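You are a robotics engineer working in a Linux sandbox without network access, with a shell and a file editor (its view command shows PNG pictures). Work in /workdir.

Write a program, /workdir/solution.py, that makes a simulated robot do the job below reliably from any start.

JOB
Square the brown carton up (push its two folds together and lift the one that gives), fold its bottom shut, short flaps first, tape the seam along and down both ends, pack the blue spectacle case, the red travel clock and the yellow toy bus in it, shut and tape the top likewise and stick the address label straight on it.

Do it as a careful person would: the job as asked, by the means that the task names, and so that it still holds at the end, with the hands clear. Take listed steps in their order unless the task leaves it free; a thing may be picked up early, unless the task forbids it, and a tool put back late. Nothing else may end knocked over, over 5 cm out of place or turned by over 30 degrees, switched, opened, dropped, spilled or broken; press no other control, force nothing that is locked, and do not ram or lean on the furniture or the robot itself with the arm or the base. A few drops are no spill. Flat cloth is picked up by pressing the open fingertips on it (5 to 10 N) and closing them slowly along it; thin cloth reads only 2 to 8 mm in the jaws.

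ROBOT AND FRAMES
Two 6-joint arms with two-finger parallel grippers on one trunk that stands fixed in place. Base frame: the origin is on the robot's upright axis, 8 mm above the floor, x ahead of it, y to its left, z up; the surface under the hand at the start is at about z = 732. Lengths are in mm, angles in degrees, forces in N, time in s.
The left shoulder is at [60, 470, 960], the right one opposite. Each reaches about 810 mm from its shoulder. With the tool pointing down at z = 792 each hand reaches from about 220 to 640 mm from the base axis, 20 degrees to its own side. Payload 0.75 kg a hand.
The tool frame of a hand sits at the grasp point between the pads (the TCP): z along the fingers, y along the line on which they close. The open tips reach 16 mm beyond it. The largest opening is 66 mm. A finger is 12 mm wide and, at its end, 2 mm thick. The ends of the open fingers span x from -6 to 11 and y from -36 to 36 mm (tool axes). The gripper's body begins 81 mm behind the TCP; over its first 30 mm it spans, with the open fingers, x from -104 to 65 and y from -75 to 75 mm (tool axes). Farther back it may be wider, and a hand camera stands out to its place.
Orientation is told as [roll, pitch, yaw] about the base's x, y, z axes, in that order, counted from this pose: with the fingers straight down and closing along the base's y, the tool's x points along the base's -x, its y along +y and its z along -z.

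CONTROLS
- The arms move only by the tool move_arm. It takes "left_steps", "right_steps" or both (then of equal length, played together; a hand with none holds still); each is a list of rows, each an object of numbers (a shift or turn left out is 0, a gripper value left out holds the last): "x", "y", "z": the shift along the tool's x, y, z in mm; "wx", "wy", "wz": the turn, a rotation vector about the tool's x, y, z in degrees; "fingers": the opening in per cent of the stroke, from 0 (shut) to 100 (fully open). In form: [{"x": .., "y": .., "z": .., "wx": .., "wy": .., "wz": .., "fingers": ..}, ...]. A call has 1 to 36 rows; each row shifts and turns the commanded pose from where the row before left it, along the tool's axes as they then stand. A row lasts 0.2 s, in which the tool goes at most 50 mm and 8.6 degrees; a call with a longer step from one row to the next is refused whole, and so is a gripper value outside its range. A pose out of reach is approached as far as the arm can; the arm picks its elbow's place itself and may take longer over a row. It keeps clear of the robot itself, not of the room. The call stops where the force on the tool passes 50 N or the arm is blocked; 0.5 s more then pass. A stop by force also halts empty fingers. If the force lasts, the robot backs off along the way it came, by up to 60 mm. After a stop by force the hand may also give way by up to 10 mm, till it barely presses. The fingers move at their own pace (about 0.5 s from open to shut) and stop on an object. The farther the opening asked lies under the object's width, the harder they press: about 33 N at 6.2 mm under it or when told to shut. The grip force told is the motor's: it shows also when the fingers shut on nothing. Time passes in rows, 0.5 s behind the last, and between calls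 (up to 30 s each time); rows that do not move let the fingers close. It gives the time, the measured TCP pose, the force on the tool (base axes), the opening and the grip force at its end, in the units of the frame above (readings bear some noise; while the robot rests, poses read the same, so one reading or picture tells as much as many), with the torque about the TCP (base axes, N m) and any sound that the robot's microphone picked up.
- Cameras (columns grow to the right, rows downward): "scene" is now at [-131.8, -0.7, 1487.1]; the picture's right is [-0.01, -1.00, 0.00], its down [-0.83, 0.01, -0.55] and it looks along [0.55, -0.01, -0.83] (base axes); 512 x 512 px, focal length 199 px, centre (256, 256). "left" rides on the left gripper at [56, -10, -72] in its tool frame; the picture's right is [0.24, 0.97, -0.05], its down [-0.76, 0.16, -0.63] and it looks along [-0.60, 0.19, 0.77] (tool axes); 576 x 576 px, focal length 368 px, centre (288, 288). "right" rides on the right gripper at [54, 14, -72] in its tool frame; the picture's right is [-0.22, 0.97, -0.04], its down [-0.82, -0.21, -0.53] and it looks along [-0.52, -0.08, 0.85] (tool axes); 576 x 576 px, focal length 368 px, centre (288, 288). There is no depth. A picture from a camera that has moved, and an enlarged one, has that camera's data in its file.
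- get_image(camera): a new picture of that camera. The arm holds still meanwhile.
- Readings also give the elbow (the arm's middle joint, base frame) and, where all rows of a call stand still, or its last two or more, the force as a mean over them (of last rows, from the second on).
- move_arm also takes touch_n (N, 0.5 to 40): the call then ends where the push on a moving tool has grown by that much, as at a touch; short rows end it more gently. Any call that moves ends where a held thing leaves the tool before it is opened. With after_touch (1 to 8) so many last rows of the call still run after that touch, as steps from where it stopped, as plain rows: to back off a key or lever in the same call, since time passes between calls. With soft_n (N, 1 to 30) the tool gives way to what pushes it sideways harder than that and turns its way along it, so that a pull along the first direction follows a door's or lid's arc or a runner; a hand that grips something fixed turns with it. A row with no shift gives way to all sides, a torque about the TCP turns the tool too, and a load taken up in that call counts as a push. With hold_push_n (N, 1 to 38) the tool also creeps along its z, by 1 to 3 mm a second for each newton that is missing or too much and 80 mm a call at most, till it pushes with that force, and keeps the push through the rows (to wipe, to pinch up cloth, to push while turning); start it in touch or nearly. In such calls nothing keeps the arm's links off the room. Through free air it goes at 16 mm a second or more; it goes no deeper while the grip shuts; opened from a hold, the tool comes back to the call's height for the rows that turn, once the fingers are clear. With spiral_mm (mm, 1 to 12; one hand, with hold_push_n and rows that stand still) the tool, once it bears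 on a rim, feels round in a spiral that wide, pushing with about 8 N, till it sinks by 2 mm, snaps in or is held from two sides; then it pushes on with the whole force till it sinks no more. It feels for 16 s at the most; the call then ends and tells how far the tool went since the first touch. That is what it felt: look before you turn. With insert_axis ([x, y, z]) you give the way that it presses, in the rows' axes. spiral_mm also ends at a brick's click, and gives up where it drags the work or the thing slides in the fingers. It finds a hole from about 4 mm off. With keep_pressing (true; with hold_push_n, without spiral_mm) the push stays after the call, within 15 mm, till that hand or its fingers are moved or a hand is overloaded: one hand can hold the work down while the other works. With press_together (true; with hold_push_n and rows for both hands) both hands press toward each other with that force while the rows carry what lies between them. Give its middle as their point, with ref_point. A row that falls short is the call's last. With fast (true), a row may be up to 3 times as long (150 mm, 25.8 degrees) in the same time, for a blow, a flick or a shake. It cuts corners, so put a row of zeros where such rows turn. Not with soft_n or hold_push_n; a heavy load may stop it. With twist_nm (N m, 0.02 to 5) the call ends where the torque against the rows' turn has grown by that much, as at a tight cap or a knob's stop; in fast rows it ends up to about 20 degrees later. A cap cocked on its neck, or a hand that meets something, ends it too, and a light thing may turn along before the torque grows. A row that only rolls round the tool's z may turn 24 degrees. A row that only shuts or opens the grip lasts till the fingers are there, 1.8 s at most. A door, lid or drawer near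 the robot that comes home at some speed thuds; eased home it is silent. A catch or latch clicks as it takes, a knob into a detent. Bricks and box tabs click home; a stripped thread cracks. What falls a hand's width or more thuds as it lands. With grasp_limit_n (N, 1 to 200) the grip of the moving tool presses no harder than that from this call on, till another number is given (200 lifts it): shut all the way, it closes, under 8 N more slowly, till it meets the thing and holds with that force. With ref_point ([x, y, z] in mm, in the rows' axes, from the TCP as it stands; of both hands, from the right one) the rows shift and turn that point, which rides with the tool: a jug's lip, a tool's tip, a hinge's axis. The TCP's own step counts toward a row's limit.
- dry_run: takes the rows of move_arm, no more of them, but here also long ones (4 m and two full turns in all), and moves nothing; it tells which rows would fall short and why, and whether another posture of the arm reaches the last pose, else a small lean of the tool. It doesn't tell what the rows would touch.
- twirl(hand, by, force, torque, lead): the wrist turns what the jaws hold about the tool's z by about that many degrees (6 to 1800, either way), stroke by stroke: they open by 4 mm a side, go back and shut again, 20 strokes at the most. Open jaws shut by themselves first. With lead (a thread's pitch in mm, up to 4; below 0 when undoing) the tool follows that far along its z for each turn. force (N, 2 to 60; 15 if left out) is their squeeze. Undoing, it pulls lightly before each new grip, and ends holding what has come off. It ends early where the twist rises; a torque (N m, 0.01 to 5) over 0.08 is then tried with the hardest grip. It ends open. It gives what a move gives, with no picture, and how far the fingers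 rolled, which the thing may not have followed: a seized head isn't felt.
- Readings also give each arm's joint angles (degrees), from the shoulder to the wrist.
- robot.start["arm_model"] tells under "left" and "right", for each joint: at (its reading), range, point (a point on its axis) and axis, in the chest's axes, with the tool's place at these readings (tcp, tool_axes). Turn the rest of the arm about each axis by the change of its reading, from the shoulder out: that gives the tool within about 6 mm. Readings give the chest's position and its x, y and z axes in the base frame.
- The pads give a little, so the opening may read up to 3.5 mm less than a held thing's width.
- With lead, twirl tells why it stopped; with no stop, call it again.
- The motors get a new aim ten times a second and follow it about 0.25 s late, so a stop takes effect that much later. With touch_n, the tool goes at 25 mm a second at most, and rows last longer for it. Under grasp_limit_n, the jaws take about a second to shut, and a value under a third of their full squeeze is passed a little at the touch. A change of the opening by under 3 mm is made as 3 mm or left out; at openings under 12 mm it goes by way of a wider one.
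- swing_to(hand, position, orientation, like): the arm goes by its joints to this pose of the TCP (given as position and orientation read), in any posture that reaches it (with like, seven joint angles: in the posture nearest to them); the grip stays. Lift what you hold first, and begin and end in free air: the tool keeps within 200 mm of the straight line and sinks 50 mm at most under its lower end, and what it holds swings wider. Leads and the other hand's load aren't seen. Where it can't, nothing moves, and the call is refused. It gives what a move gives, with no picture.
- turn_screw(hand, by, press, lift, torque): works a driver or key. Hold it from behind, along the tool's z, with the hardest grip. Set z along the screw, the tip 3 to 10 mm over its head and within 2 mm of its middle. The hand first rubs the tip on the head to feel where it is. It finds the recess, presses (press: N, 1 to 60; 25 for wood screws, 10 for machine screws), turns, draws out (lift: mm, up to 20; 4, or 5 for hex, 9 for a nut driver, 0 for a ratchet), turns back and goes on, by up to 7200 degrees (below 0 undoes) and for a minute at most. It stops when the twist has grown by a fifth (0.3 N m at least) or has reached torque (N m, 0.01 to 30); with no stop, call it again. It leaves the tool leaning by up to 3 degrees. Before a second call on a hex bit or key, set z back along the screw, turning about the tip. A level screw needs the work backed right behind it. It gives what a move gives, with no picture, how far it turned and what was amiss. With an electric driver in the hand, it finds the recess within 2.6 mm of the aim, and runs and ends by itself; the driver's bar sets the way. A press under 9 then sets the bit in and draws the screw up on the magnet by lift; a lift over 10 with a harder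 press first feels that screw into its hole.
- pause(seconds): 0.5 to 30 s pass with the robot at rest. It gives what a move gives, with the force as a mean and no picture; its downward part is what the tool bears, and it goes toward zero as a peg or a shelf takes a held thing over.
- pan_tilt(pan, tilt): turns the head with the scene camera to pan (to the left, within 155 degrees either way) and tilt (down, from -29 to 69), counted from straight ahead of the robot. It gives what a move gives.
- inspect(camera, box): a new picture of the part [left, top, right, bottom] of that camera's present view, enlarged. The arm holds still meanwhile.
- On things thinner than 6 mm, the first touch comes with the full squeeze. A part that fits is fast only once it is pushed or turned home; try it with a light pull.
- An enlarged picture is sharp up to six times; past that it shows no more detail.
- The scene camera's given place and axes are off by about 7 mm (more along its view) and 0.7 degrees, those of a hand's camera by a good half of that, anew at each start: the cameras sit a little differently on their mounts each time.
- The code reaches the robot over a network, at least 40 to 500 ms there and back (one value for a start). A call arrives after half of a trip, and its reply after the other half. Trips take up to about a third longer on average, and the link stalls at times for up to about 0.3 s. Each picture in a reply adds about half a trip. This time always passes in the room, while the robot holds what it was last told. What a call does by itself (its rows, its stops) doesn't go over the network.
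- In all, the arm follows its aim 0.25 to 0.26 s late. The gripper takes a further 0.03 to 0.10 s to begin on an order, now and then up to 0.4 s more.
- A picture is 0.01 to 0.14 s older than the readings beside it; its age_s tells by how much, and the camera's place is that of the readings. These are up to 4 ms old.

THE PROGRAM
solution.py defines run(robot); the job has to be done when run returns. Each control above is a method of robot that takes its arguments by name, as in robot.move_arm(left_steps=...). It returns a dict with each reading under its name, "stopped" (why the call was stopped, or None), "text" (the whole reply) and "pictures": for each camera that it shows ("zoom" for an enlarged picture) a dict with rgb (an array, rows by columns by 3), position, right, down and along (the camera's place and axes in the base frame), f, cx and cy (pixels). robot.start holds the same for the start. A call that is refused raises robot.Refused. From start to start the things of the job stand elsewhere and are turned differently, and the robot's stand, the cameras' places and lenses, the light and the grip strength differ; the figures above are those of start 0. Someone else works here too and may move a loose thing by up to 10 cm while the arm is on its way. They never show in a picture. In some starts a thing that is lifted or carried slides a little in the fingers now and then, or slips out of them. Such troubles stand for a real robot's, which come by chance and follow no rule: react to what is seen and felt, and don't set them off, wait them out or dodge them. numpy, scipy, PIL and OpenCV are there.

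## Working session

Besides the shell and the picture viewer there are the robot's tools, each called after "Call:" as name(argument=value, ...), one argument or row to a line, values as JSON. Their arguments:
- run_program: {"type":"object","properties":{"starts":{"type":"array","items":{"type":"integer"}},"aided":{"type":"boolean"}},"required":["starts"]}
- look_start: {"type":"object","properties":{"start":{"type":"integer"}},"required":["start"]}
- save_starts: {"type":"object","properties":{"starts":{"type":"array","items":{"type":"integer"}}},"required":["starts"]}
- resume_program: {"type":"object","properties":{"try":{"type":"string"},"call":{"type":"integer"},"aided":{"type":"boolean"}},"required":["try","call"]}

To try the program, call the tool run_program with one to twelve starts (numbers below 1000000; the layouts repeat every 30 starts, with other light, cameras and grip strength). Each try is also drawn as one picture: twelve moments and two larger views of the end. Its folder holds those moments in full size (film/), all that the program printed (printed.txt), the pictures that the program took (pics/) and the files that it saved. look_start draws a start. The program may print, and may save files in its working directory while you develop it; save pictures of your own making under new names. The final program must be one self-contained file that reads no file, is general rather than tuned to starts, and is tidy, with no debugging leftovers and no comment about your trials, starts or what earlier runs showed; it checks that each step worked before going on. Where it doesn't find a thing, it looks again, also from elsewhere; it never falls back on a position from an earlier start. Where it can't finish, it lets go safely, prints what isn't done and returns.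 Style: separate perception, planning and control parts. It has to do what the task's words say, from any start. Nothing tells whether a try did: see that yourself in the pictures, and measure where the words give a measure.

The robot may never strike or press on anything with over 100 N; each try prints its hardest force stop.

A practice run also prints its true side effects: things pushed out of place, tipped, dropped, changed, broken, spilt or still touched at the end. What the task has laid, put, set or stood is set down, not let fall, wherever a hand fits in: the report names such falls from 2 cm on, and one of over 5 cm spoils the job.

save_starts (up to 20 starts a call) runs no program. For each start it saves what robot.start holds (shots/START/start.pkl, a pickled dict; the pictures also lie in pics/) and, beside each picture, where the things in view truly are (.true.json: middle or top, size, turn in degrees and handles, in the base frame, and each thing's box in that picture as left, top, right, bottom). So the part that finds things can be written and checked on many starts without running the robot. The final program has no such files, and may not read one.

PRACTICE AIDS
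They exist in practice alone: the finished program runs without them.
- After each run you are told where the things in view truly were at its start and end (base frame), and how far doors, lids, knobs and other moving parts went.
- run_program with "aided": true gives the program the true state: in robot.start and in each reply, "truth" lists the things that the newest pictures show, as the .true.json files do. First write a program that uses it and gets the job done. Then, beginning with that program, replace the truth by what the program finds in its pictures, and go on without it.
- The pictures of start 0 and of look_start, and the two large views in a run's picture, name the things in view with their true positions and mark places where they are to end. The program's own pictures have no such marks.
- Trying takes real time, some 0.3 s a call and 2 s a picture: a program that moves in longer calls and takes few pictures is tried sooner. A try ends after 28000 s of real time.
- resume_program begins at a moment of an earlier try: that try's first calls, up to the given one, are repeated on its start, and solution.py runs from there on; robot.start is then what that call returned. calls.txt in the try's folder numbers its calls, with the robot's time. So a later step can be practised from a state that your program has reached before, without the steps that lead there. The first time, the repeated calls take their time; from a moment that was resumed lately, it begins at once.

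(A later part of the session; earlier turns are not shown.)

View /workdir/tmp/m.png

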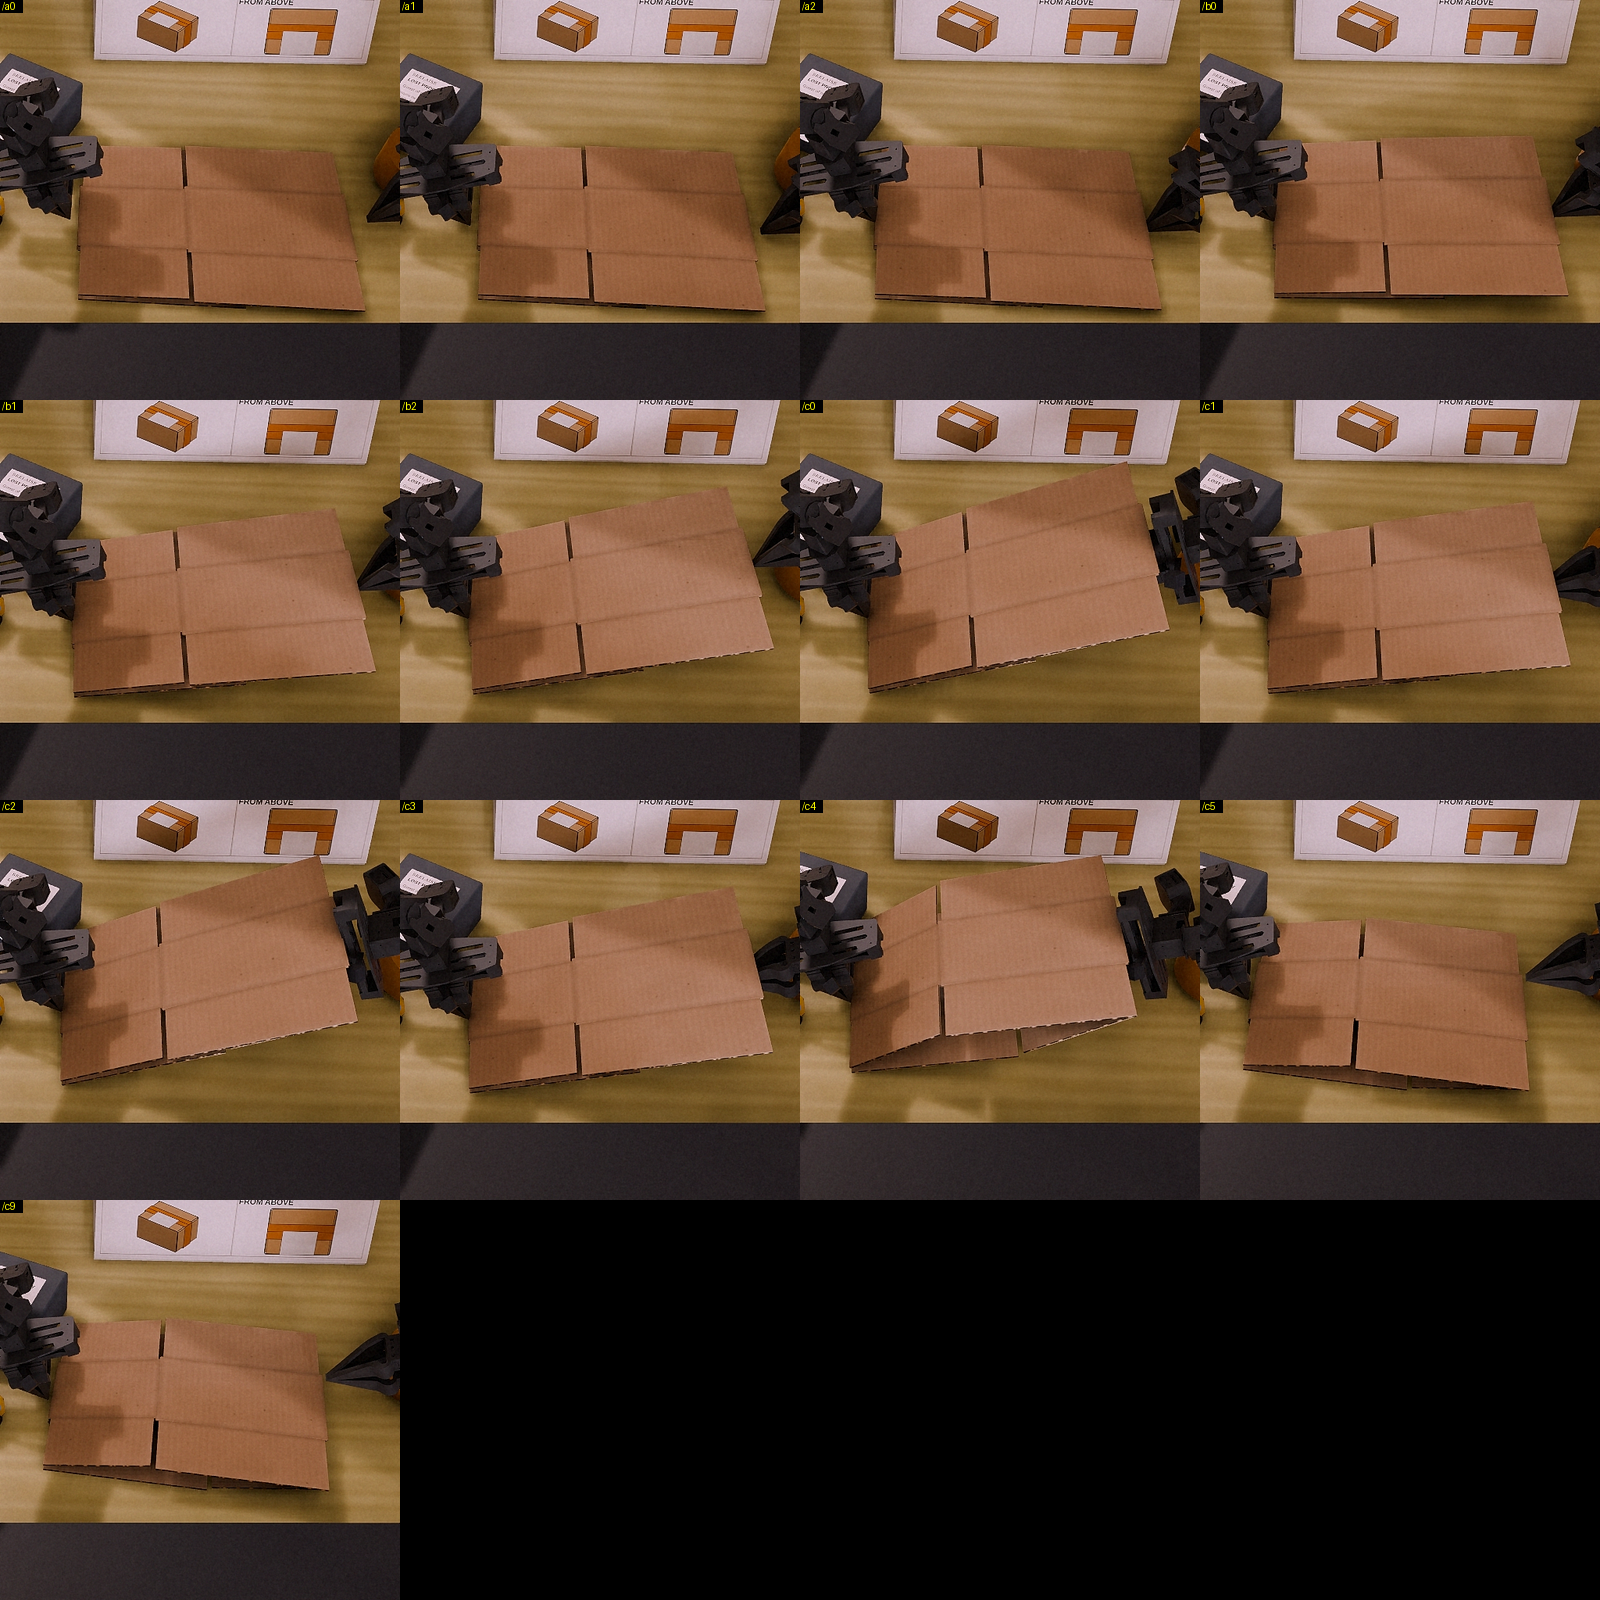

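```bash
cd /workdir; python3 - <<'E'
s=open('dev/kin0.py').read()
s=s.replace("""                for h in W:
                    s.cmd[h] = (s.meas(h)[0] + before[h][0], before[h][1] @ s.meas(h)[1])
                return r
""","""                if 'measured one' in r['stopped']:
                    for h in SIDE: s.cmd[h] = s.meas(h)
                else:
                    import re
                    k = a + int(re.search(r'row (\\d+)', r['stopped']).group(1)) - 1
                    for h in W:
                        A = s.cmd[h] if k == a else poses[h][k - 1]; B = poses[h][k]; d = B[0] - A[0]
                        t = (s.meas(h)[0] - A[0]) @ d / max(d @ d, 1e-9)
                        s.cmd[h] = (A[0] + t * d, B[1])
                return r
""")
s=s.replace("print('   >>', r['stopped'], extra)","print('   >>', (r['stopped'] or '')[:60], extra)")
open('dev/kin0.py','w').write(s)
E
cat dev/lib0.py dev/kin0.py > dev/base.py
cat > dev/e1.py <<'E'
up=np.array([0,0,1.])
def cs(a): return np.cos(np.radians(a))
def sn(a): return np.sin(np.radians(a))
def tcp(tip,R): return tip-16*R[:,2]
def run(robot):
    b=Bot(robot)
    b.snap('scene','s0')
    T=b.T; c=T['brown carton']; z0=c['foot_top_z'][0]
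    ex=Rz(c['yaw'])[:,0]; ey=Rz(c['yaw'])[:,1]
    O=np.array([*c['centre'][:2],z0])-105*ex   # left fold
    def state(tag):
        b.snap('left',tag+'r'); b.zoom(O+150*ex+[0,0,50],250,tag)
        print(tag,{n[13:]:t['now'] for n,t in b.T.items() if 'now' in t and 'wall' in n},b.T['brown carton']['centre'],b.T['brown carton']['yaw'],b.T['brown carton']['tilt'],'D',f1(np.linalg.norm(b.meas('left')[0]-b.meas('right')[0])),*[(f1(b.meas(h)[0]-b.cmd[h][0]),f1(b.force(h))) for h in SIDE])
    RL=frame(-up*cs(40)+ex*sn(40),x=-ex)
    RR=frame(-up*cs(22)-ex*sn(22),x=ex)
    L=O-15*ex; Rr=O+368*ex
    b.swing('right',tcp(Rr+120*up,RR),RR); b.swing('left',tcp(L+120*up,RL),RL); 
    b.move(left=(tcp(L+25*up,RL),RL,50),right=(tcp(Rr+25*up,RR),RR,50))
    b.settle('left',tcp(L+25*up,RL),RL,1); b.settle('right',tcp(Rr+25*up,RR),RR,1)
    b.by('left',[0,0,-40],touch_n=4); b.by('right',[0,0,-40],touch_n=4)
    state('a1')
    b.move(left=(b.cmd['left'][0]+18*ex,),right=(b.cmd['right'][0]-28*ex,),step=4)
    b.by('right',[0,0,30]-2*ex,step=10); b.by('right',[0,0,60]-10*ex,step=10)
    state('a2')
    for k,F in enumerate([14,20,26,32,38]):
        b.move(left=(None,),right=(None,),hold=10,press_together=True,hold_push_n=F)
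        state(f'b{k}')
        if b.T['brown carton']['tilt']<5: break
    b.move(left=(None,),right=(None,),hold=2); state('b9')
E
cat dev/base.py dev/e1.py > solution.py
```

```text
(no output)
```

Call:
run_program(
  starts=[2],
  aided=true,
)

```text
start 2: the program ran to its end; ended at 45 s after 33 calls; force stops 0; side effects: wj carton right is still touched; wj carton left is still touched; picture: runs/008_start2/film.png
truly, at the start (base frame, mm): brown carton middle [417.0, -183.0, 732.0], turned -78.0 degrees; blue spectacle case middle [318.0, 267.0, 749.0], turned 62.0 degrees; brown carton inside top [374.0, -192.0, 804.0], turned -78.0 degrees; red travel clock middle [546.0, 268.0, 744.0], turned 137.0 degrees; yellow toy bus middle [423.0, 77.0, 749.0], turned -21.0 degrees; address label middle [584.0, 51.0, 806.0], turned -57.0 degrees; brown carton left bottom flap middle [329.0, -166.0, 739.0], turned to 0.0 degrees (shut 90.0, open 0.0); brown carton left wall middle [410.0, -149.0, 739.0], turned to 2.0 degrees (shut 90.0, open 0.0); brown carton front bottom flap middle [333.0, -201.0, 732.0], turned to 0.0 degrees (shut 90.0, open 0.0); brown carton left top flap middle [491.0, -131.0, 739.0], turned to 0.0 degrees (shut 90.0, open 0.0); brown carton front top flap middle [502.0, -165.0, 732.0], turned to 0.0 degrees (shut 90.0, open 0.0); brown carton back bottom flap middle [362.0, -338.0, 741.0], turned to 0.0 degrees (shut 90.0, open 0.0); brown carton back wall middle [446.0, -320.0, 741.0], turned to 178.0 degrees (shut 90.0, open 0.0); brown carton back top flap middle [531.0, -302.0, 741.0], turned to 0.0 degrees (shut 90.0, open 0.0); label feeder middle [606.0, 65.0, 768.0], turned -57.0 degrees
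truly, at the end (base frame, mm): brown carton middle [441.0, -167.0, 756.0], turned -81.0 degrees; blue spectacle case middle [318.0, 267.0, 749.0], turned 62.0 degrees; brown carton inside top [395.0, -158.0, 825.0], turned -81.0 degrees; red travel clock middle [546.0, 268.0, 744.0], turned 137.0 degrees; yellow toy bus middle [423.0, 77.0, 749.0], turned -21.0 degrees; address label middle [584.0, 51.0, 806.0], turned -57.0 degrees; brown carton left wall middle [436.0, -132.0, 754.0], turned to 2.0 degrees (shut 90.0, open 0.0); brown carton left top flap middle [518.0, -120.0, 754.0], turned to 0.0 degrees (shut 90.0, open 0.0); brown carton right wall middle [467.0, -336.0, 797.0], turned to 2.0 degrees (shut 90.0, open 0.0); brown carton front top flap middle [527.0, -155.0, 756.0], turned to -0.0 degrees (shut 90.0, open 0.0); brown carton left bottom flap middle [355.0, -144.0, 754.0], turned to 0.0 degrees (shut 90.0, open 0.0); brown carton front bottom flap middle [356.0, -180.0, 756.0], turned to 0.0 degrees (shut 90.0, open 0.0); brown carton right bottom flap middle [385.0, -348.0, 797.0], turned to -0.0 degrees (shut 90.0, open 0.0); brown carton back wall middle [461.0, -300.0, 795.0], turned to 178.0 degrees (shut 90.0, open 0.0); brown carton right top flap middle [548.0, -323.0, 797.0], turned to -0.0 degrees (shut 90.0, open 0.0); brown carton back bottom flap middle [376.0, -313.0, 795.0], turned to 0.0 degrees (shut 90.0, open 0.0)
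truly, parts that move: brown carton left bottom flap turns from 90 (shut) to 0 (open) degrees: 0 at the start, 0 to 0 on the way, 0 at the end; brown carton left wall turns from 90 (shut) to 0 (open) degrees: 2 at the start, 2 to 2.1 on the way, 2 at the end; brown carton front bottom flap turns from 90 (shut) to 0 (open) degrees: 0 at the start, 0 to 0 on the way, 0 at the end; brown carton left top flap turns from 90 (shut) to 0 (open) degrees: 0 at the start, 0 to 0 on the way, 0 at the end; brown carton front top flap turns from 90 (shut) to 0 (open) degrees: 0 at the start, 0 to 0 on the way, -0 at the end; brown carton back bottom flap turns from 90 (shut) to 0 (open) degrees: 0 at the start, 0 to 0 on the way, 0 at the end; brown carton back wall turns from 90 (shut) to 0 (open) degrees: 178 at the start, 178 to 178 on the way, 178 at the end; brown carton back top flap turns from 90 (shut) to 0 (open) degrees: 0 at the start, 0 to 0 on the way, 0 at the end
   >> stopped in row 2 (left hand): the force on the tool changed  []
   >> stopped in row 2 (right hand): the force on the tool changed []
a1 {'left wall': 2.0, 'back wall': 178.0} [417.0, -183.0, 732.0] -78.0 0 D 399.3 ([-2.5, 6.0, 0.3], [0.5, -0.1, -0.8]) ([-5.3, 2.9, 0.0], [-0.2, -0.9, 3.7])
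a2 {'left wall': 2.0, 'back wall': 178.0} [415.0, -177.0, 758.0] -78.0 14 D 368.7 ([0.9, 11.0, 2.9], [-2.8, 6.1, 3.4]) ([-4.5, -10.4, -5.0], [0.2, -3.6, -0.9])
b0 {'left wall': 2.0, 'back wall': 178.0} [421.0, -184.0, 759.0] -78.0 15 D 366.8 ([7.0, 3.5, 2.7], [-8.4, 19.2, 10.3]) ([1.6, -15.3, -2.8], [4.3, -13.7, 2.9])
b1 {'left wall': 2.1, 'back wall': 178.0} [424.0, -187.0, 759.0] -78.0 15 D 365.9 ([11.2, -0.3, 2.9], [-10.9, 25.7, 12.3]) ([3.7, -18.7, -3.0], [5.7, -19.2, 4.5])
b2 {'left wall': 2.1, 'back wall': 178.0} [430.0, -192.0, 759.0] -79.0 15 D 365.2 ([17.5, -5.0, 3.0], [-13.1, 31.0, 14.7]) ([7.0, -23.0, -2.2], [6.9, -24.4, 6.5])
   >> stopped in row 5 (right hand): the arm was blocked (hand on  []
b3 {'left wall': 2.0, 'back wall': 178.0} [434.0, -196.0, 759.0] -80.0 15 D 366.9 ([0.0, 0.0, 0.0], [0.9, 1.7, 3.9]) ([0.0, 0.0, 0.0], [-0.6, -2.2, -0.3])
   >>  ['left hand out of reach, approached as far as the arm can: row 9 (row 9: joint 2 at its end (1 is at the shoulder); short by 0.0 mm and 0.0 degrees)']
b4 {'left wall': 2.0, 'back wall': 178.0} [441.0, -167.0, 756.0] -81.0 13 D 293.5 ([25.0, -38.6, 21.6], [-3.6, 10.8, 7.0]) ([-1.4, 26.9, -9.3], [3.4, -9.2, -0.2])
b9 {'left wall': 2.0, 'back wall': 178.0} [441.0, -167.0, 756.0] -81.0 13 D 293.3 ([25.0, -38.6, 21.4], [-4.0, 10.8, 7.5]) ([-1.4, 27.1, -9.3], [2.7, -9.4, 0.7])
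```

```bash
cd /workdir/runs/008_start2; python3 ../../dev/mont.py 4 400 [abc]?.png
```

```text
(no output)
```

View /workdir/tmp/m.png

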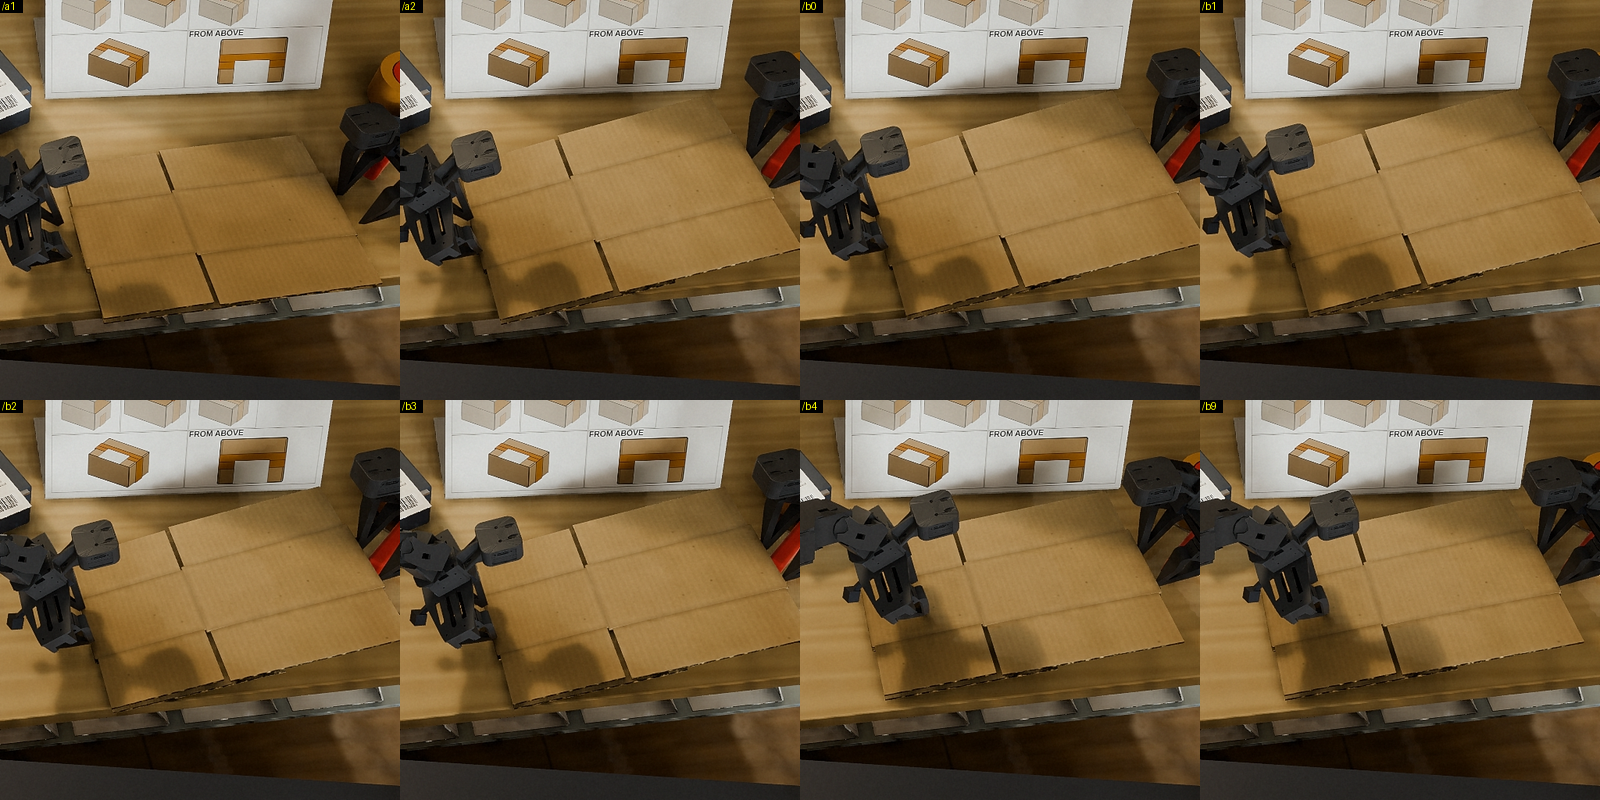

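```bash
cd /workdir; python3 - <<'E'
s=open('dev/e1.py').read()
i=s.index("    b.by('right',[0,0,30]")
s=s[:i]+'''    C=b.cmd['right'][0]+16*RR[:,2]-345*ex   # commanded pivot
    def at(phi,D,lean):
        R=frame(-up*cs(lean)-ex*sn(lean),x=ex)
        return (tcp(C+D*(ex*cs(phi)+up*sn(phi)),R),R)
    b.move(right=[at(a,345-a/9,22-a*0.4) for a in range(3,46,3)],step=20)
    state('a2')
    D=340
    for k in range(9):
        D-=7
        r=b.move(right=at(45,D,4),step=4,hold=2); state(f'b{k}')
        if b.T['brown carton left wall']['now']>10 or r['stopped']: break
    def par(th,lean):
        v=np.array([210+140*cs(th),140*sn(th)]); return at(np.degrees(np.arctan2(v[1],v[0]))+1,np.linalg.norm(v),lean)
    if not r['stopped']:
        for k,A in enumerate([[(70,10)],[(90,22)],[(105,22)],[(90,22),(70,22),(50,22)]]):
            b.move(right=[par(*a) for a in A],step=10,hold=2); state(f'c{k}')
'''
open('dev/e1.py','w').write(s)
E
cat dev/base.py dev/e1.py > solution.py
```

```text
(no output)
```

Call:
run_program(
  starts=[2],
  aided=true,
)

```text
start 2: the program ran to its end; ended at 66 s after 53 calls; force stops 0; side effects: wj carton right is still touched; wj carton back is still touched; wj carton left is still touched; picture: runs/009_start2/film.png
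truly, at the start (base frame, mm): brown carton middle [417.0, -183.0, 732.0], turned -78.0 degrees; blue spectacle case middle [318.0, 267.0, 749.0], turned 62.0 degrees; brown carton inside top [374.0, -192.0, 804.0], turned -78.0 degrees; red travel clock middle [546.0, 268.0, 744.0], turned 137.0 degrees; yellow toy bus middle [423.0, 77.0, 749.0], turned -21.0 degrees; address label middle [584.0, 51.0, 806.0], turned -57.0 degrees; brown carton left bottom flap middle [329.0, -166.0, 739.0], turned to 0.0 degrees (shut 90.0, open 0.0); brown carton left wall middle [410.0, -149.0, 739.0], turned to 2.0 degrees (shut 90.0, open 0.0); brown carton front bottom flap middle [333.0, -201.0, 732.0], turned to 0.0 degrees (shut 90.0, open 0.0); brown carton left top flap middle [491.0, -131.0, 739.0], turned to 0.0 degrees (shut 90.0, open 0.0); brown carton front top flap middle [502.0, -165.0, 732.0], turned to 0.0 degrees (shut 90.0, open 0.0); brown carton back bottom flap middle [362.0, -338.0, 741.0], turned to 0.0 degrees (shut 90.0, open 0.0); brown carton back wall middle [446.0, -320.0, 741.0], turned to 178.0 degrees (shut 90.0, open 0.0); brown carton back top flap middle [531.0, -302.0, 741.0], turned to 0.0 degrees (shut 90.0, open 0.0); label feeder middle [606.0, 65.0, 768.0], turned -57.0 degrees
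truly, at the end (base frame, mm): brown carton middle [421.0, -186.0, 732.0], turned -77.0 degrees; blue spectacle case middle [318.0, 267.0, 749.0], turned 62.0 degrees; red travel clock middle [546.0, 268.0, 744.0], turned 137.0 degrees; yellow toy bus middle [423.0, 77.0, 749.0], turned -21.0 degrees; address label middle [584.0, 51.0, 806.0], turned -57.0 degrees; brown carton left wall middle [406.0, -118.0, 794.0], turned to 57.5 degrees (shut 90.0, open 0.0); brown carton right wall middle [453.0, -326.0, 792.0], turned to 57.5 degrees (shut 90.0, open 0.0); brown carton left bottom flap middle [326.0, -136.0, 794.0], turned to 0.0 degrees (shut 90.0, open 0.0); brown carton left top flap middle [487.0, -100.0, 794.0], turned to 0.0 degrees (shut 90.0, open 0.0); brown carton back wall middle [438.0, -259.0, 854.0], turned to 122.5 degrees (shut 90.0, open 0.0); brown carton right bottom flap middle [373.0, -344.0, 792.0], turned to -0.0 degrees (shut 90.0, open 0.0); brown carton right top flap middle [534.0, -308.0, 792.0], turned to -0.0 degrees (shut 90.0, open 0.0); brown carton back bottom flap middle [354.0, -278.0, 854.0], turned to 0.0 degrees (shut 90.0, open 0.0); brown carton front bottom flap middle [337.0, -205.0, 732.0], turned to -0.0 degrees (shut 90.0, open 0.0); brown carton back top flap middle [522.0, -240.0, 854.0], turned to 0.0 degrees (shut 90.0, open 0.0); brown carton front top flap middle [506.0, -167.0, 732.0], turned to 0.2 degrees (shut 90.0, open 0.0)
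truly, parts that move: brown carton left bottom flap turns from 90 (shut) to 0 (open) degrees: 0 at the start, 0 to 0 on the way, 0 at the end; brown carton left wall turns from 90 (shut) to 0 (open) degrees: 2 at the start, 2 to 106.9 on the way, 57.5 at the end; brown carton front bottom flap turns from 90 (shut) to 0 (open) degrees: 0 at the start, 0 to 0 on the way, -0 at the end; brown carton left top flap turns from 90 (shut) to 0 (open) degrees: 0 at the start, 0 to 0 on the way, 0 at the end; brown carton front top flap turns from 90 (shut) to 0 (open) degrees: 0 at the start, 0 to 0.2 on the way, 0.2 at the end; brown carton back bottom flap turns from 90 (shut) to 0 (open) degrees: 0 at the start, 0 to 0 on the way, 0 at the end; brown carton back wall turns from 90 (shut) to 0 (open) degrees: 178 at the start, 73.1 to 178 on the way, 122.5 at the end; brown carton back top flap turns from 90 (shut) to 0 (open) degrees: 0 at the start, 0 to 0 on the way, 0 at the end
n row 2 (right hand): the force on the tool changed []
a1 {'left wall': 2.0, 'back wall': 178.0} [417.0, -183.0, 732.0] -78.0 0 D 399.5 ([-3.2, 6.7, 0.0], [-0.9, 1.1, 4.4]) ([-4.9, 3.0, 0.0], [1.1, -0.4, 2.4])
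a2 {'left wall': 2.0, 'back wall': 178.0} [414.0, -155.0, 804.0] -77.0 43 D 354.7 ([2.0, 11.6, 2.2], [-2.4, 7.7, 4.9]) ([1.2, -9.6, -2.5], [-0.3, -3.7, 1.9])
b0 {'left wall': 2.0, 'back wall': 178.0} [413.0, -155.0, 804.0] -77.0 43 D 354.4 ([2.0, 11.6, 2.2], [-2.4, 7.0, 3.0]) ([4.3, -13.5, 2.7], [0.8, -5.0, 3.5])
b1 {'left wall': 2.0, 'back wall': 178.0} [413.0, -155.0, 803.0] -78.0 43 D 354.1 ([2.1, 11.6, 2.2], [-2.7, 7.3, 4.2]) ([7.6, -18.3, 6.7], [1.8, -6.4, 6.9])
b2 {'left wall': 2.0, 'back wall': 178.0} [413.0, -155.0, 803.0] -78.0 42 D 354.0 ([2.2, 11.7, 2.1], [-3.0, 8.2, 4.7]) ([9.9, -24.4, 9.6], [2.0, -9.3, 9.0])
b3 {'left wall': 2.0, 'back wall': 178.0} [413.0, -155.0, 802.0] -78.0 42 D 354.1 ([2.3, 11.8, 2.1], [-3.0, 9.3, 6.6]) ([13.0, -30.0, 13.4], [4.1, -12.0, 11.8])
b4 {'left wall': 2.0, 'back wall': 178.0} [413.0, -156.0, 801.0] -78.0 41 D 353.9 ([2.4, 12.0, 2.1], [-5.0, 11.1, 9.5]) ([16.2, -35.6, 16.3], [3.1, -14.7, 13.6])
b5 {'left wall': 2.1, 'back wall': 178.0} [413.0, -156.0, 800.0] -78.0 41 D 353.3 ([2.7, 12.3, 2.1], [-5.4, 12.1, 10.4]) ([18.8, -41.7, 18.5], [3.6, -17.7, 17.1])
b6 {'left wall': 2.1, 'back wall': 178.0} [414.0, -156.0, 800.0] -78.0 40 D 353.0 ([3.0, 12.7, 2.1], [-6.5, 14.7, 12.8]) ([21.1, -48.0, 20.5], [3.4, -20.7, 18.5])
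b7 {'left wall': 2.1, 'back wall': 178.0} [414.0, -156.0, 799.0] -78.0 40 D 353.2 ([3.3, 13.2, 1.7], [-7.8, 16.2, 14.0]) ([23.0, -54.5, 22.8], [3.8, -23.9, 20.9])
b8 {'left wall': 2.1, 'back wall': 178.0} [415.0, -156.0, 798.0] -78.0 39 D 352.5 ([4.0, 13.6, 2.0], [-9.7, 17.9, 14.1]) ([25.4, -60.6, 24.7], [3.6, -26.6, 23.3])
c0 {'left wall': 70.1, 'back wall': 109.9} [420.0, -186.0, 736.0] -78.0 2 D 305.4 ([0.8, 10.7, 1.1], [-1.7, 2.5, 0.6]) ([0.6, -0.1, 7.5], [0.2, -1.4, 2.5])
c1 {'left wall': 90.1, 'back wall': 89.9, 'right wall': 90.1} [421.0, -187.0, 735.0] -78.0 1 D 275.4 ([0.7, 10.8, 0.9], [-2.5, 3.5, 1.1]) ([3.2, -5.6, 6.8], [0.9, -2.1, 2.4])
c2 {'left wall': 106.9, 'back wall': 73.1, 'right wall': 106.9} [421.0, -189.0, 733.0] -78.0 1 D 240.0 ([0.7, 10.8, 0.7], [-1.5, 2.7, 1.1]) ([-0.6, -5.0, 3.9], [-1.3, -1.9, 0.4])
c3 {'left wall': 57.6, 'back wall': 122.5, 'right wall': 57.6} [421.0, -186.0, 732.0] -77.0 0 D 333.1 ([-1.4, 9.7, 0.7], [-1.6, 1.9, 0.4]) ([-0.4, 3.1, 7.4], [-1.0, 0.9, 1.2])
```

```bash
cd /workdir/runs/009_start2; python3 ../../dev/mont.py 5 320 [abc]?.png
```

```text
(no output)
```

View /workdir/tmp/m.png

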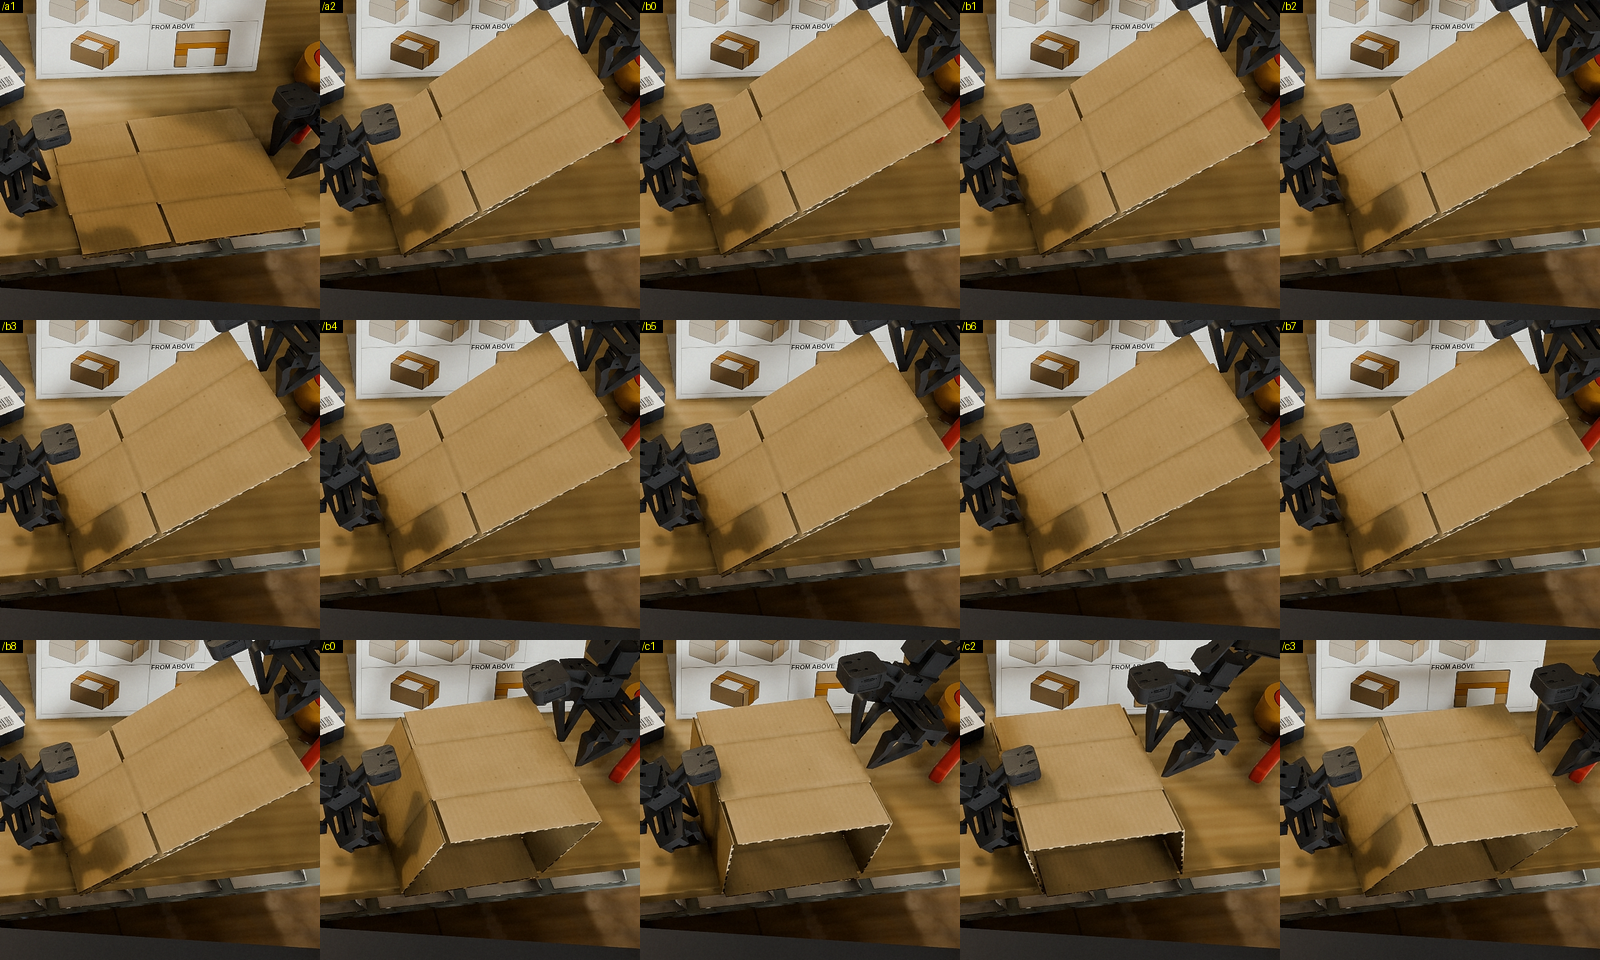

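```bash
cd /workdir; tail -7 runs/009_start2/calls.txt; cat >> dev/kin0.py <<'E'
up=np.array([0,0,1.])
def cs(a): return np.cos(np.radians(a))
def sn(a): return np.sin(np.radians(a))
def tcp(tip,R): return tip-16*R[:,2]
def short(n): return ''.join(w[0] for w in n.split()[2:])
def cart(b):
    c=b.T['brown carton']
    return f"{ {short(n):t['now'] for n,t in b.T.items() if 'now' in t and (abs(t['now'])>0.5)} } {c['centre']} {c['yaw']} {c['tilt']}"
E
cat dev/lib0.py dev/kin0.py > dev/base.py
cat > dev/e2.py <<'E'
def run(robot):
    b=Bot(robot)
    b.snap('scene','s0'); b.snap('left','l0')
    def fr():
        c=b.T['brown carton']; ex=Rz(c['yaw'])[:,0]
        return np.array([*c['centre'][:2],731])-105*ex, ex, Rz(c['yaw'])[:,1]
    O,ex,ey=fr()
    def state(tag):
        b.snap('left',tag+'r'); b.zoom([420,-170,790],250,tag)
        print(tag,cart(b),f1(b.force('right')))
    b.by('right',60*ex-20*up,step=10); state('a0')
    b.by('right',40*ex+100*up,step=20)
    b.take(robot.pause(seconds=10)); state('a1')
    RR=frame(-up*cs(22)-ex*sn(22),x=ex)
    def on(th,d=0): 
        return (tcp(O+(185+140*cs(th))*ex+(7+140*sn(th)+d)*up,RR),RR)
    b.by('left',-140*ex+120*up)
    for k,A in enumerate([125,150,170]):
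        O,ex,ey=fr()
        th=b.T['brown carton left wall']['now']
        b.go('right',b.cmd['right'][0]*[1,1,0]+[0,0,940]); b.move(right=on(th,60)); b.settle('right',*on(th,15),n=2)
        b.by('right',-18*up,step=6); off=b.cmd['right'][0]-on(th)[0]
        b.move(right=[(on(a)[0]+off,RR) for a in np.linspace(th,A,20)],step=15,hold=2); state(f'b{k}a')
        b.move(right=[(on(a,(A-a)*0.3)[0]+off,RR) for a in np.linspace(A,90,10)],step=15); b.by('right',40*up); state(f'b{k}b')
    b.take(robot.pause(seconds=30)); state('c0')
E
cat dev/base.py dev/e2.py > solution.py
```

```text
47 56.8 s inspect
48 59.1 s move_arm
49 59.5 s get_image
50 60.2 s inspect
51 64.5 s move_arm
52 64.8 s get_image
53 65.5 s inspect
```

Call:
resume_program(
  try="009_start2",
  call=51,
  aided=true,
)

```text
start 2: the program ran to its end; ended at 182 s after 50 calls; force stops 0; side effects: none; picture: runs/010_start2/film.png
truly, at the start (base frame, mm): brown carton middle [417.0, -183.0, 732.0], turned -78.0 degrees; blue spectacle case middle [318.0, 267.0, 749.0], turned 62.0 degrees; brown carton inside top [374.0, -192.0, 804.0], turned -78.0 degrees; red travel clock middle [546.0, 268.0, 744.0], turned 137.0 degrees; yellow toy bus middle [423.0, 77.0, 749.0], turned -21.0 degrees; address label middle [584.0, 51.0, 806.0], turned -57.0 degrees; brown carton left bottom flap middle [329.0, -166.0, 739.0], turned to 0.0 degrees (shut 90.0, open 0.0); brown carton left wall middle [410.0, -149.0, 739.0], turned to 2.0 degrees (shut 90.0, open 0.0); brown carton front bottom flap middle [333.0, -201.0, 732.0], turned to 0.0 degrees (shut 90.0, open 0.0); brown carton left top flap middle [491.0, -131.0, 739.0], turned to 0.0 degrees (shut 90.0, open 0.0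); brown carton front top flap middle [502.0, -165.0, 732.0], turned to 0.0 degrees (shut 90.0, open 0.0); brown carton back bottom flap middle [362.0, -338.0, 741.0], turned to 0.0 degrees (shut 90.0, open 0.0); brown carton back wall middle [446.0, -320.0, 741.0], turned to 178.0 degrees (shut 90.0, open 0.0); brown carton back top flap middle [531.0, -302.0, 741.0], turned to 0.0 degrees (shut 90.0, open 0.0); label feeder middle [606.0, 65.0, 768.0], turned -57.0 degrees
truly, at the end (base frame, mm): brown carton middle [384.0, -103.0, 732.0], turned -68.0 degrees; blue spectacle case middle [318.0, 267.0, 749.0], turned 62.0 degrees; brown carton inside top [343.0, -119.0, 804.0], turned -68.0 degrees; red travel clock middle [546.0, 268.0, 744.0], turned 137.0 degrees; yellow toy bus middle [423.0, 77.0, 749.0], turned -21.0 degrees; address label middle [584.0, 51.0, 806.0], turned -57.0 degrees; brown carton back wall middle [434.0, -228.0, 774.0], turned to 164.2 degrees (shut 90.0, open 0.0); brown carton left wall middle [370.0, -67.0, 755.0], turned to 15.8 degrees (shut 90.0, open 0.0); brown carton left top flap middle [446.0, -37.0, 755.0], turned to 0.0 degrees (shut 90.0, open 0.0); brown carton back bottom flap middle [354.0, -260.0, 774.0], turned to 0.0 degrees (shut 90.0, open 0.0); brown carton back top flap middle [514.0, -196.0, 774.0], turned to 0.0 degrees (shut 90.0, open 0.0); brown carton left bottom flap middle [293.0, -98.0, 755.0], turned to 0.0 degrees (shut 90.0, open 0.0); brown carton right bottom flap middle [372.0, -294.0, 751.0], turned to -0.0 degrees (shut 90.0, open 0.0); brown carton right top flap middle [525.0, -232.0, 751.0], turned to -0.0 degrees (shut 90.0, open 0.0); brown carton front top flap middle [464.0, -71.0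, 732.0], turned to 0.2 degrees (shut 90.0, open 0.0); brown carton front bottom flap middle [304.0, -135.0, 732.0], turned to 0.0 degrees (shut 90.0, open 0.0)
truly, parts that move: brown carton left bottom flap turns from 90 (shut) to 0 (open) degrees: 0 at the start, 0 to 0 on the way, 0 at the end; brown carton left wall turns from 90 (shut) to 0 (open) degrees: 2 at the start, 2 to 106.9 on the way, 15.8 at the end; brown carton front bottom flap turns from 90 (shut) to 0 (open) degrees: 0 at the start, 0 to 0 on the way, 0 at the end; brown carton left top flap turns from 90 (shut) to 0 (open) degrees: 0 at the start, 0 to 0 on the way, 0 at the end; brown carton front top flap turns from 90 (shut) to 0 (open) degrees: 0 at the start, 0 to 0.2 on the way, 0.2 at the end; brown carton back bottom flap turns from 90 (shut) to 0 (open) degrees: 0 at the start, 0 to 0 on the way, 0 at the end; brown carton back wall turns from 90 (shut) to 0 (open) degrees: 178 at the start, 73.1 to 178 on the way, 164.2 at the end; brown carton back top flap turns from 90 (shut) to 0 (open) degrees: 0 at the start, 0 to 0 on the way, 0 at the end
a0 {'lw': 53.6, 'bw': 126.4} [421.0, -186.0, 732.0] -77.0 0 [-2.2, -0.1, 0.2]
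a1 {'lw': 53.6, 'bw': 126.4} [421.0, -186.0, 732.0] -77.0 0 [0.2, -0.4, -1.9]
b0a {'lw': 42.9, 'bw': 137.1} [412.0, -162.0, 732.0] -75.0 0 [-1.9, -2.6, 0.4]
b0b {'lw': 42.8, 'bw': 137.2} [411.0, -162.0, 732.0] -75.0 0 [0.2, -0.4, -1.2]
b1a {'lw': 21.7, 'bw': 158.3} [393.0, -116.0, 732.0] -69.0 0 [-2.0, -3.0, 1.4]
b1b {'lw': 29.6, 'bw': 150.4} [392.0, -116.0, 732.0] -69.0 0 [0.3, -0.6, -1.8]
b2a {'lw': 3.4, 'bw': 176.6} [386.0, -101.0, 732.0] -69.0 0 [-0.5, -2.6, 1.1]
b2b {'lw': 15.8, 'bw': 164.2} [384.0, -103.0, 732.0] -68.0 0 [-1.6, -0.3, -0.8]
c0 {'lw': 15.8, 'bw': 164.2} [384.0, -103.0, 732.0] -68.0 0 [0.4, 0.0, -1.3]
```

```bash
cd /workdir; cat > dev/e2.py <<'E'
def run(robot):
    b=Bot(robot)
    b.snap('scene','s0'); b.snap('left','l0')
    def fr():
        c=b.T['brown carton']; ex=Rz(c['yaw'])[:,0]
        return np.array([*c['centre'][:2],731])-105*ex, ex, Rz(c['yaw'])[:,1]
    O,ex,ey=fr()
    def state(tag):
        b.snap('left',tag+'r'); b.zoom([420,-150,790],250,tag)
        print(tag,cart(b),f1(b.force('right')))
    b.by('right',80*ex-20*up,step=20)
    def vb(th,d=0):
        z=-(cs(th/2)*ex+sn(th/2)*up); R=frame(z,x=-ey)
        P=O+(210+140*cs(th))*ex+(3.5+140*sn(th))*up+z*(20/np.tan(np.radians(th/2))-3.5/sn(th/2))
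        return (tcp(P+d*(cs(th)*ex+sn(th)*up),R),R,40)
    b.by('right',60*up)
    L0=b.cmd['left'][0]+[0,0,2]
    first=True
    for k,A in enumerate([125,145,160]):
        th=b.T['brown carton left wall']['now']
        O,ex,ey=fr()
        p,R,g=vb(th)
        if first: b.swing('right',p-70*R[:,2]+20*up,R)
        b.go('right',p-50*R[:,2],R,g); b.settle('right',p-50*R[:,2],R,n=1)
        off=b.cmd['right'][0]-(p-50*R[:,2])
        def w(a,d=0): q=vb(a,d); return (q[0]+off,q[1],q[2])
        b.move(right=w(th),step=15)
        b.move(right=[w(a,-4*np.clip((a-70)/20,0,1)) for a in np.linspace(th,100,8)],step=15); state(f'b{k}a')
        if first: b.by('left',-130*ex+120*up)
        first=False
        b.move(right=[w(a,-4) for a in np.linspace(100,A,10)],step=15,hold=2); state(f'b{k}b')
        b.move(right=[w(a,-2) for a in np.linspace(A,95,10)],step=15); b.by('right',-70*b.cmd['right'][1][:,2]+30*ex,step=12); state(f'b{k}c')
        if b.T['brown carton left wall']['now']>87: break
    b.take(robot.pause(seconds=20)); state('c0')
    b.by('right',[0,0,50])
E
cat dev/base.py dev/e2.py > solution.py
```

```text
(no output)
```

Call:
resume_program(
  try="009_start2",
  call=51,
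  aided=true,
)

```text
start 2: the program ran to its end; ended at 156 s after 49 calls; force stops 1, the hardest at 52 N; side effects: none; picture: runs/011_start2/film.png
truly, at the start (base frame, mm): brown carton middle [417.0, -183.0, 732.0], turned -78.0 degrees; blue spectacle case middle [318.0, 267.0, 749.0], turned 62.0 degrees; brown carton inside top [374.0, -192.0, 804.0], turned -78.0 degrees; red travel clock middle [546.0, 268.0, 744.0], turned 137.0 degrees; yellow toy bus middle [423.0, 77.0, 749.0], turned -21.0 degrees; address label middle [584.0, 51.0, 806.0], turned -57.0 degrees; brown carton left bottom flap middle [329.0, -166.0, 739.0], turned to 0.0 degrees (shut 90.0, open 0.0); brown carton left wall middle [410.0, -149.0, 739.0], turned to 2.0 degrees (shut 90.0, open 0.0); brown carton front bottom flap middle [333.0, -201.0, 732.0], turned to 0.0 degrees (shut 90.0, open 0.0); brown carton left top flap middle [491.0, -131.0, 739.0], turned to 0.0 degrees (shut 90.0, open 0.0); brown carton front top flap middle [502.0, -165.0, 732.0], turned to 0.0 degrees (shut 90.0, open 0.0); brown carton back bottom flap middle [362.0, -338.0, 741.0], turned to 0.0 degrees (shut 90.0, open 0.0); brown carton back wall middle [446.0, -320.0, 741.0], turned to 178.0 degrees (shut 90.0, open 0.0); brown carton back top flap middle [531.0, -302.0, 741.0], turned to 0.0 degrees (shut 90.0, open 0.0); label feeder middle [606.0, 65.0, 768.0], turned -57.0 degrees
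truly, at the end (base frame, mm): brown carton middle [420.0, -237.0, 732.0], turned -78.0 degrees; blue spectacle case middle [318.0, 267.0, 749.0], turned 62.0 degrees; red travel clock middle [546.0, 268.0, 744.0], turned 137.0 degrees; yellow toy bus middle [423.0, 77.0, 749.0], turned -21.0 degrees; address label middle [584.0, 51.0, 806.0], turned -57.0 degrees; brown carton right wall middle [441.0, -339.0, 804.0], turned to 91.6 degrees (shut 90.0, open 0.0); brown carton back wall middle [419.0, -233.0, 876.0], turned to 88.4 degrees (shut 90.0, open 0.0); brown carton right bottom flap middle [361.0, -356.0, 804.0], turned to -0.0 degrees (shut 90.0, open 0.0); brown carton right top flap middle [522.0, -322.0, 804.0], turned to -0.0 degrees (shut 90.0, open 0.0); brown carton back bottom flap middle [334.0, -251.0, 876.0], turned to 0.0 degrees (shut 90.0, open 0.0); brown carton back top flap middle [503.0, -215.0, 876.0], turned to 0.0 degrees (shut 90.0, open 0.0); brown carton left wall middle [397.0, -130.0, 804.0], turned to 91.6 degrees (shut 90.0, open 0.0); brown carton left top flap middle [478.0, -113.0, 804.0], turned to 0.0 degrees (shut 90.0, open 0.0); brown carton left bottom flap middle [317.0, -147.0, 804.0], turned to 0.0 degrees (shut 90.0, open 0.0); label feeder middle [606.0, 65.0, 768.0], turned -57.0 degrees; brown carton front bottom flap middle [335.0, -255.0, 732.0], turned to 0.2 degrees (shut 90.0, open 0.0)
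truly, parts that move: brown carton left bottom flap turns from 90 (shut) to 0 (open) degrees: 0 at the start, 0 to 0 on the way, 0 at the end; brown carton left wall turns from 90 (shut) to 0 (open) degrees: 2 at the start, 2 to 135 on the way, 91.6 at the end; brown carton front bottom flap turns from 90 (shut) to 0 (open) degrees: 0 at the start, 0 to 0.2 on the way, 0.2 at the end; brown carton left top flap turns from 90 (shut) to 0 (open) degrees: 0 at the start, 0 to 0 on the way, 0 at the end; brown carton front top flap turns from 90 (shut) to 0 (open) degrees: 0 at the start, 0 to 0.2 on the way, 0.2 at the end; brown carton back bottom flap turns from 90 (shut) to 0 (open) degrees: 0 at the start, 0 to 0 on the way, 0 at the end; brown carton back wall turns from 90 (shut) to 0 (open) degrees: 178 at the start, 45 to 178 on the way, 88.4 at the end; brown carton back top flap turns from 90 (shut) to 0 (open) degrees: 0 at the start, 0 to 0 on the way, 0 at the end
b0a {'lw': 105.6, 'rw': 105.6, 'bw': 74.4} [424.0, -188.0, 732.0] -78.0 0 [1.8, 0.4, 9.8]
b0b {'lw': 132.3, 'rw': 132.3, 'bw': 47.7} [420.0, -200.0, 732.0] -78.0 0 [-3.3, -0.4, 2.1]
b0c {'lw': 82.2, 'rw': 82.2, 'bw': 97.8} [421.0, -206.0, 732.0] -78.0 0 [-0.4, 0.6, -1.6]
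b1a {'lw': 102.0, 'rw': 102.0, 'bw': 78.0} [421.0, -205.0, 732.0] -78.0 0 [0.3, 0.5, 10.1]
   >> stopped in row 5 (right hand): the held thing left the tool; []
b1b {'lw': 123.9, 'rw': 123.9, 'bw': 56.1} [421.0, -216.0, 732.0] -78.0 0 [-0.4, -0.7, 1.4]
b1c {'lw': 85.6, 'rw': 85.6, 'bw': 94.4} [423.0, -211.0, 732.0] -79.0 0 [-0.1, 0.1, -0.7]
b2a {'lw': 103.2, 'rw': 103.2, 'bw': 76.8} [424.0, -209.0, 732.0] -79.0 0 [1.0, 0.7, 9.7]
   >> stopped in row 12 (right hand): the force on the tool passed []
b2b {'lw': 135.0, 'rw': 135.0, 'bw': 45.0} [450.0, -182.0, 732.0] -77.0 0 [1.3, 0.9, 3.5]
b2c {'lw': 91.6, 'rw': 91.6, 'bw': 88.4} [420.0, -237.0, 732.0] -78.0 0 [0.0, -0.5, -1.0]
c0 {'lw': 91.6, 'rw': 91.6, 'bw': 88.4} [420.0, -237.0, 732.0] -78.0 0 [-0.7, 0.2, -2.4]
```

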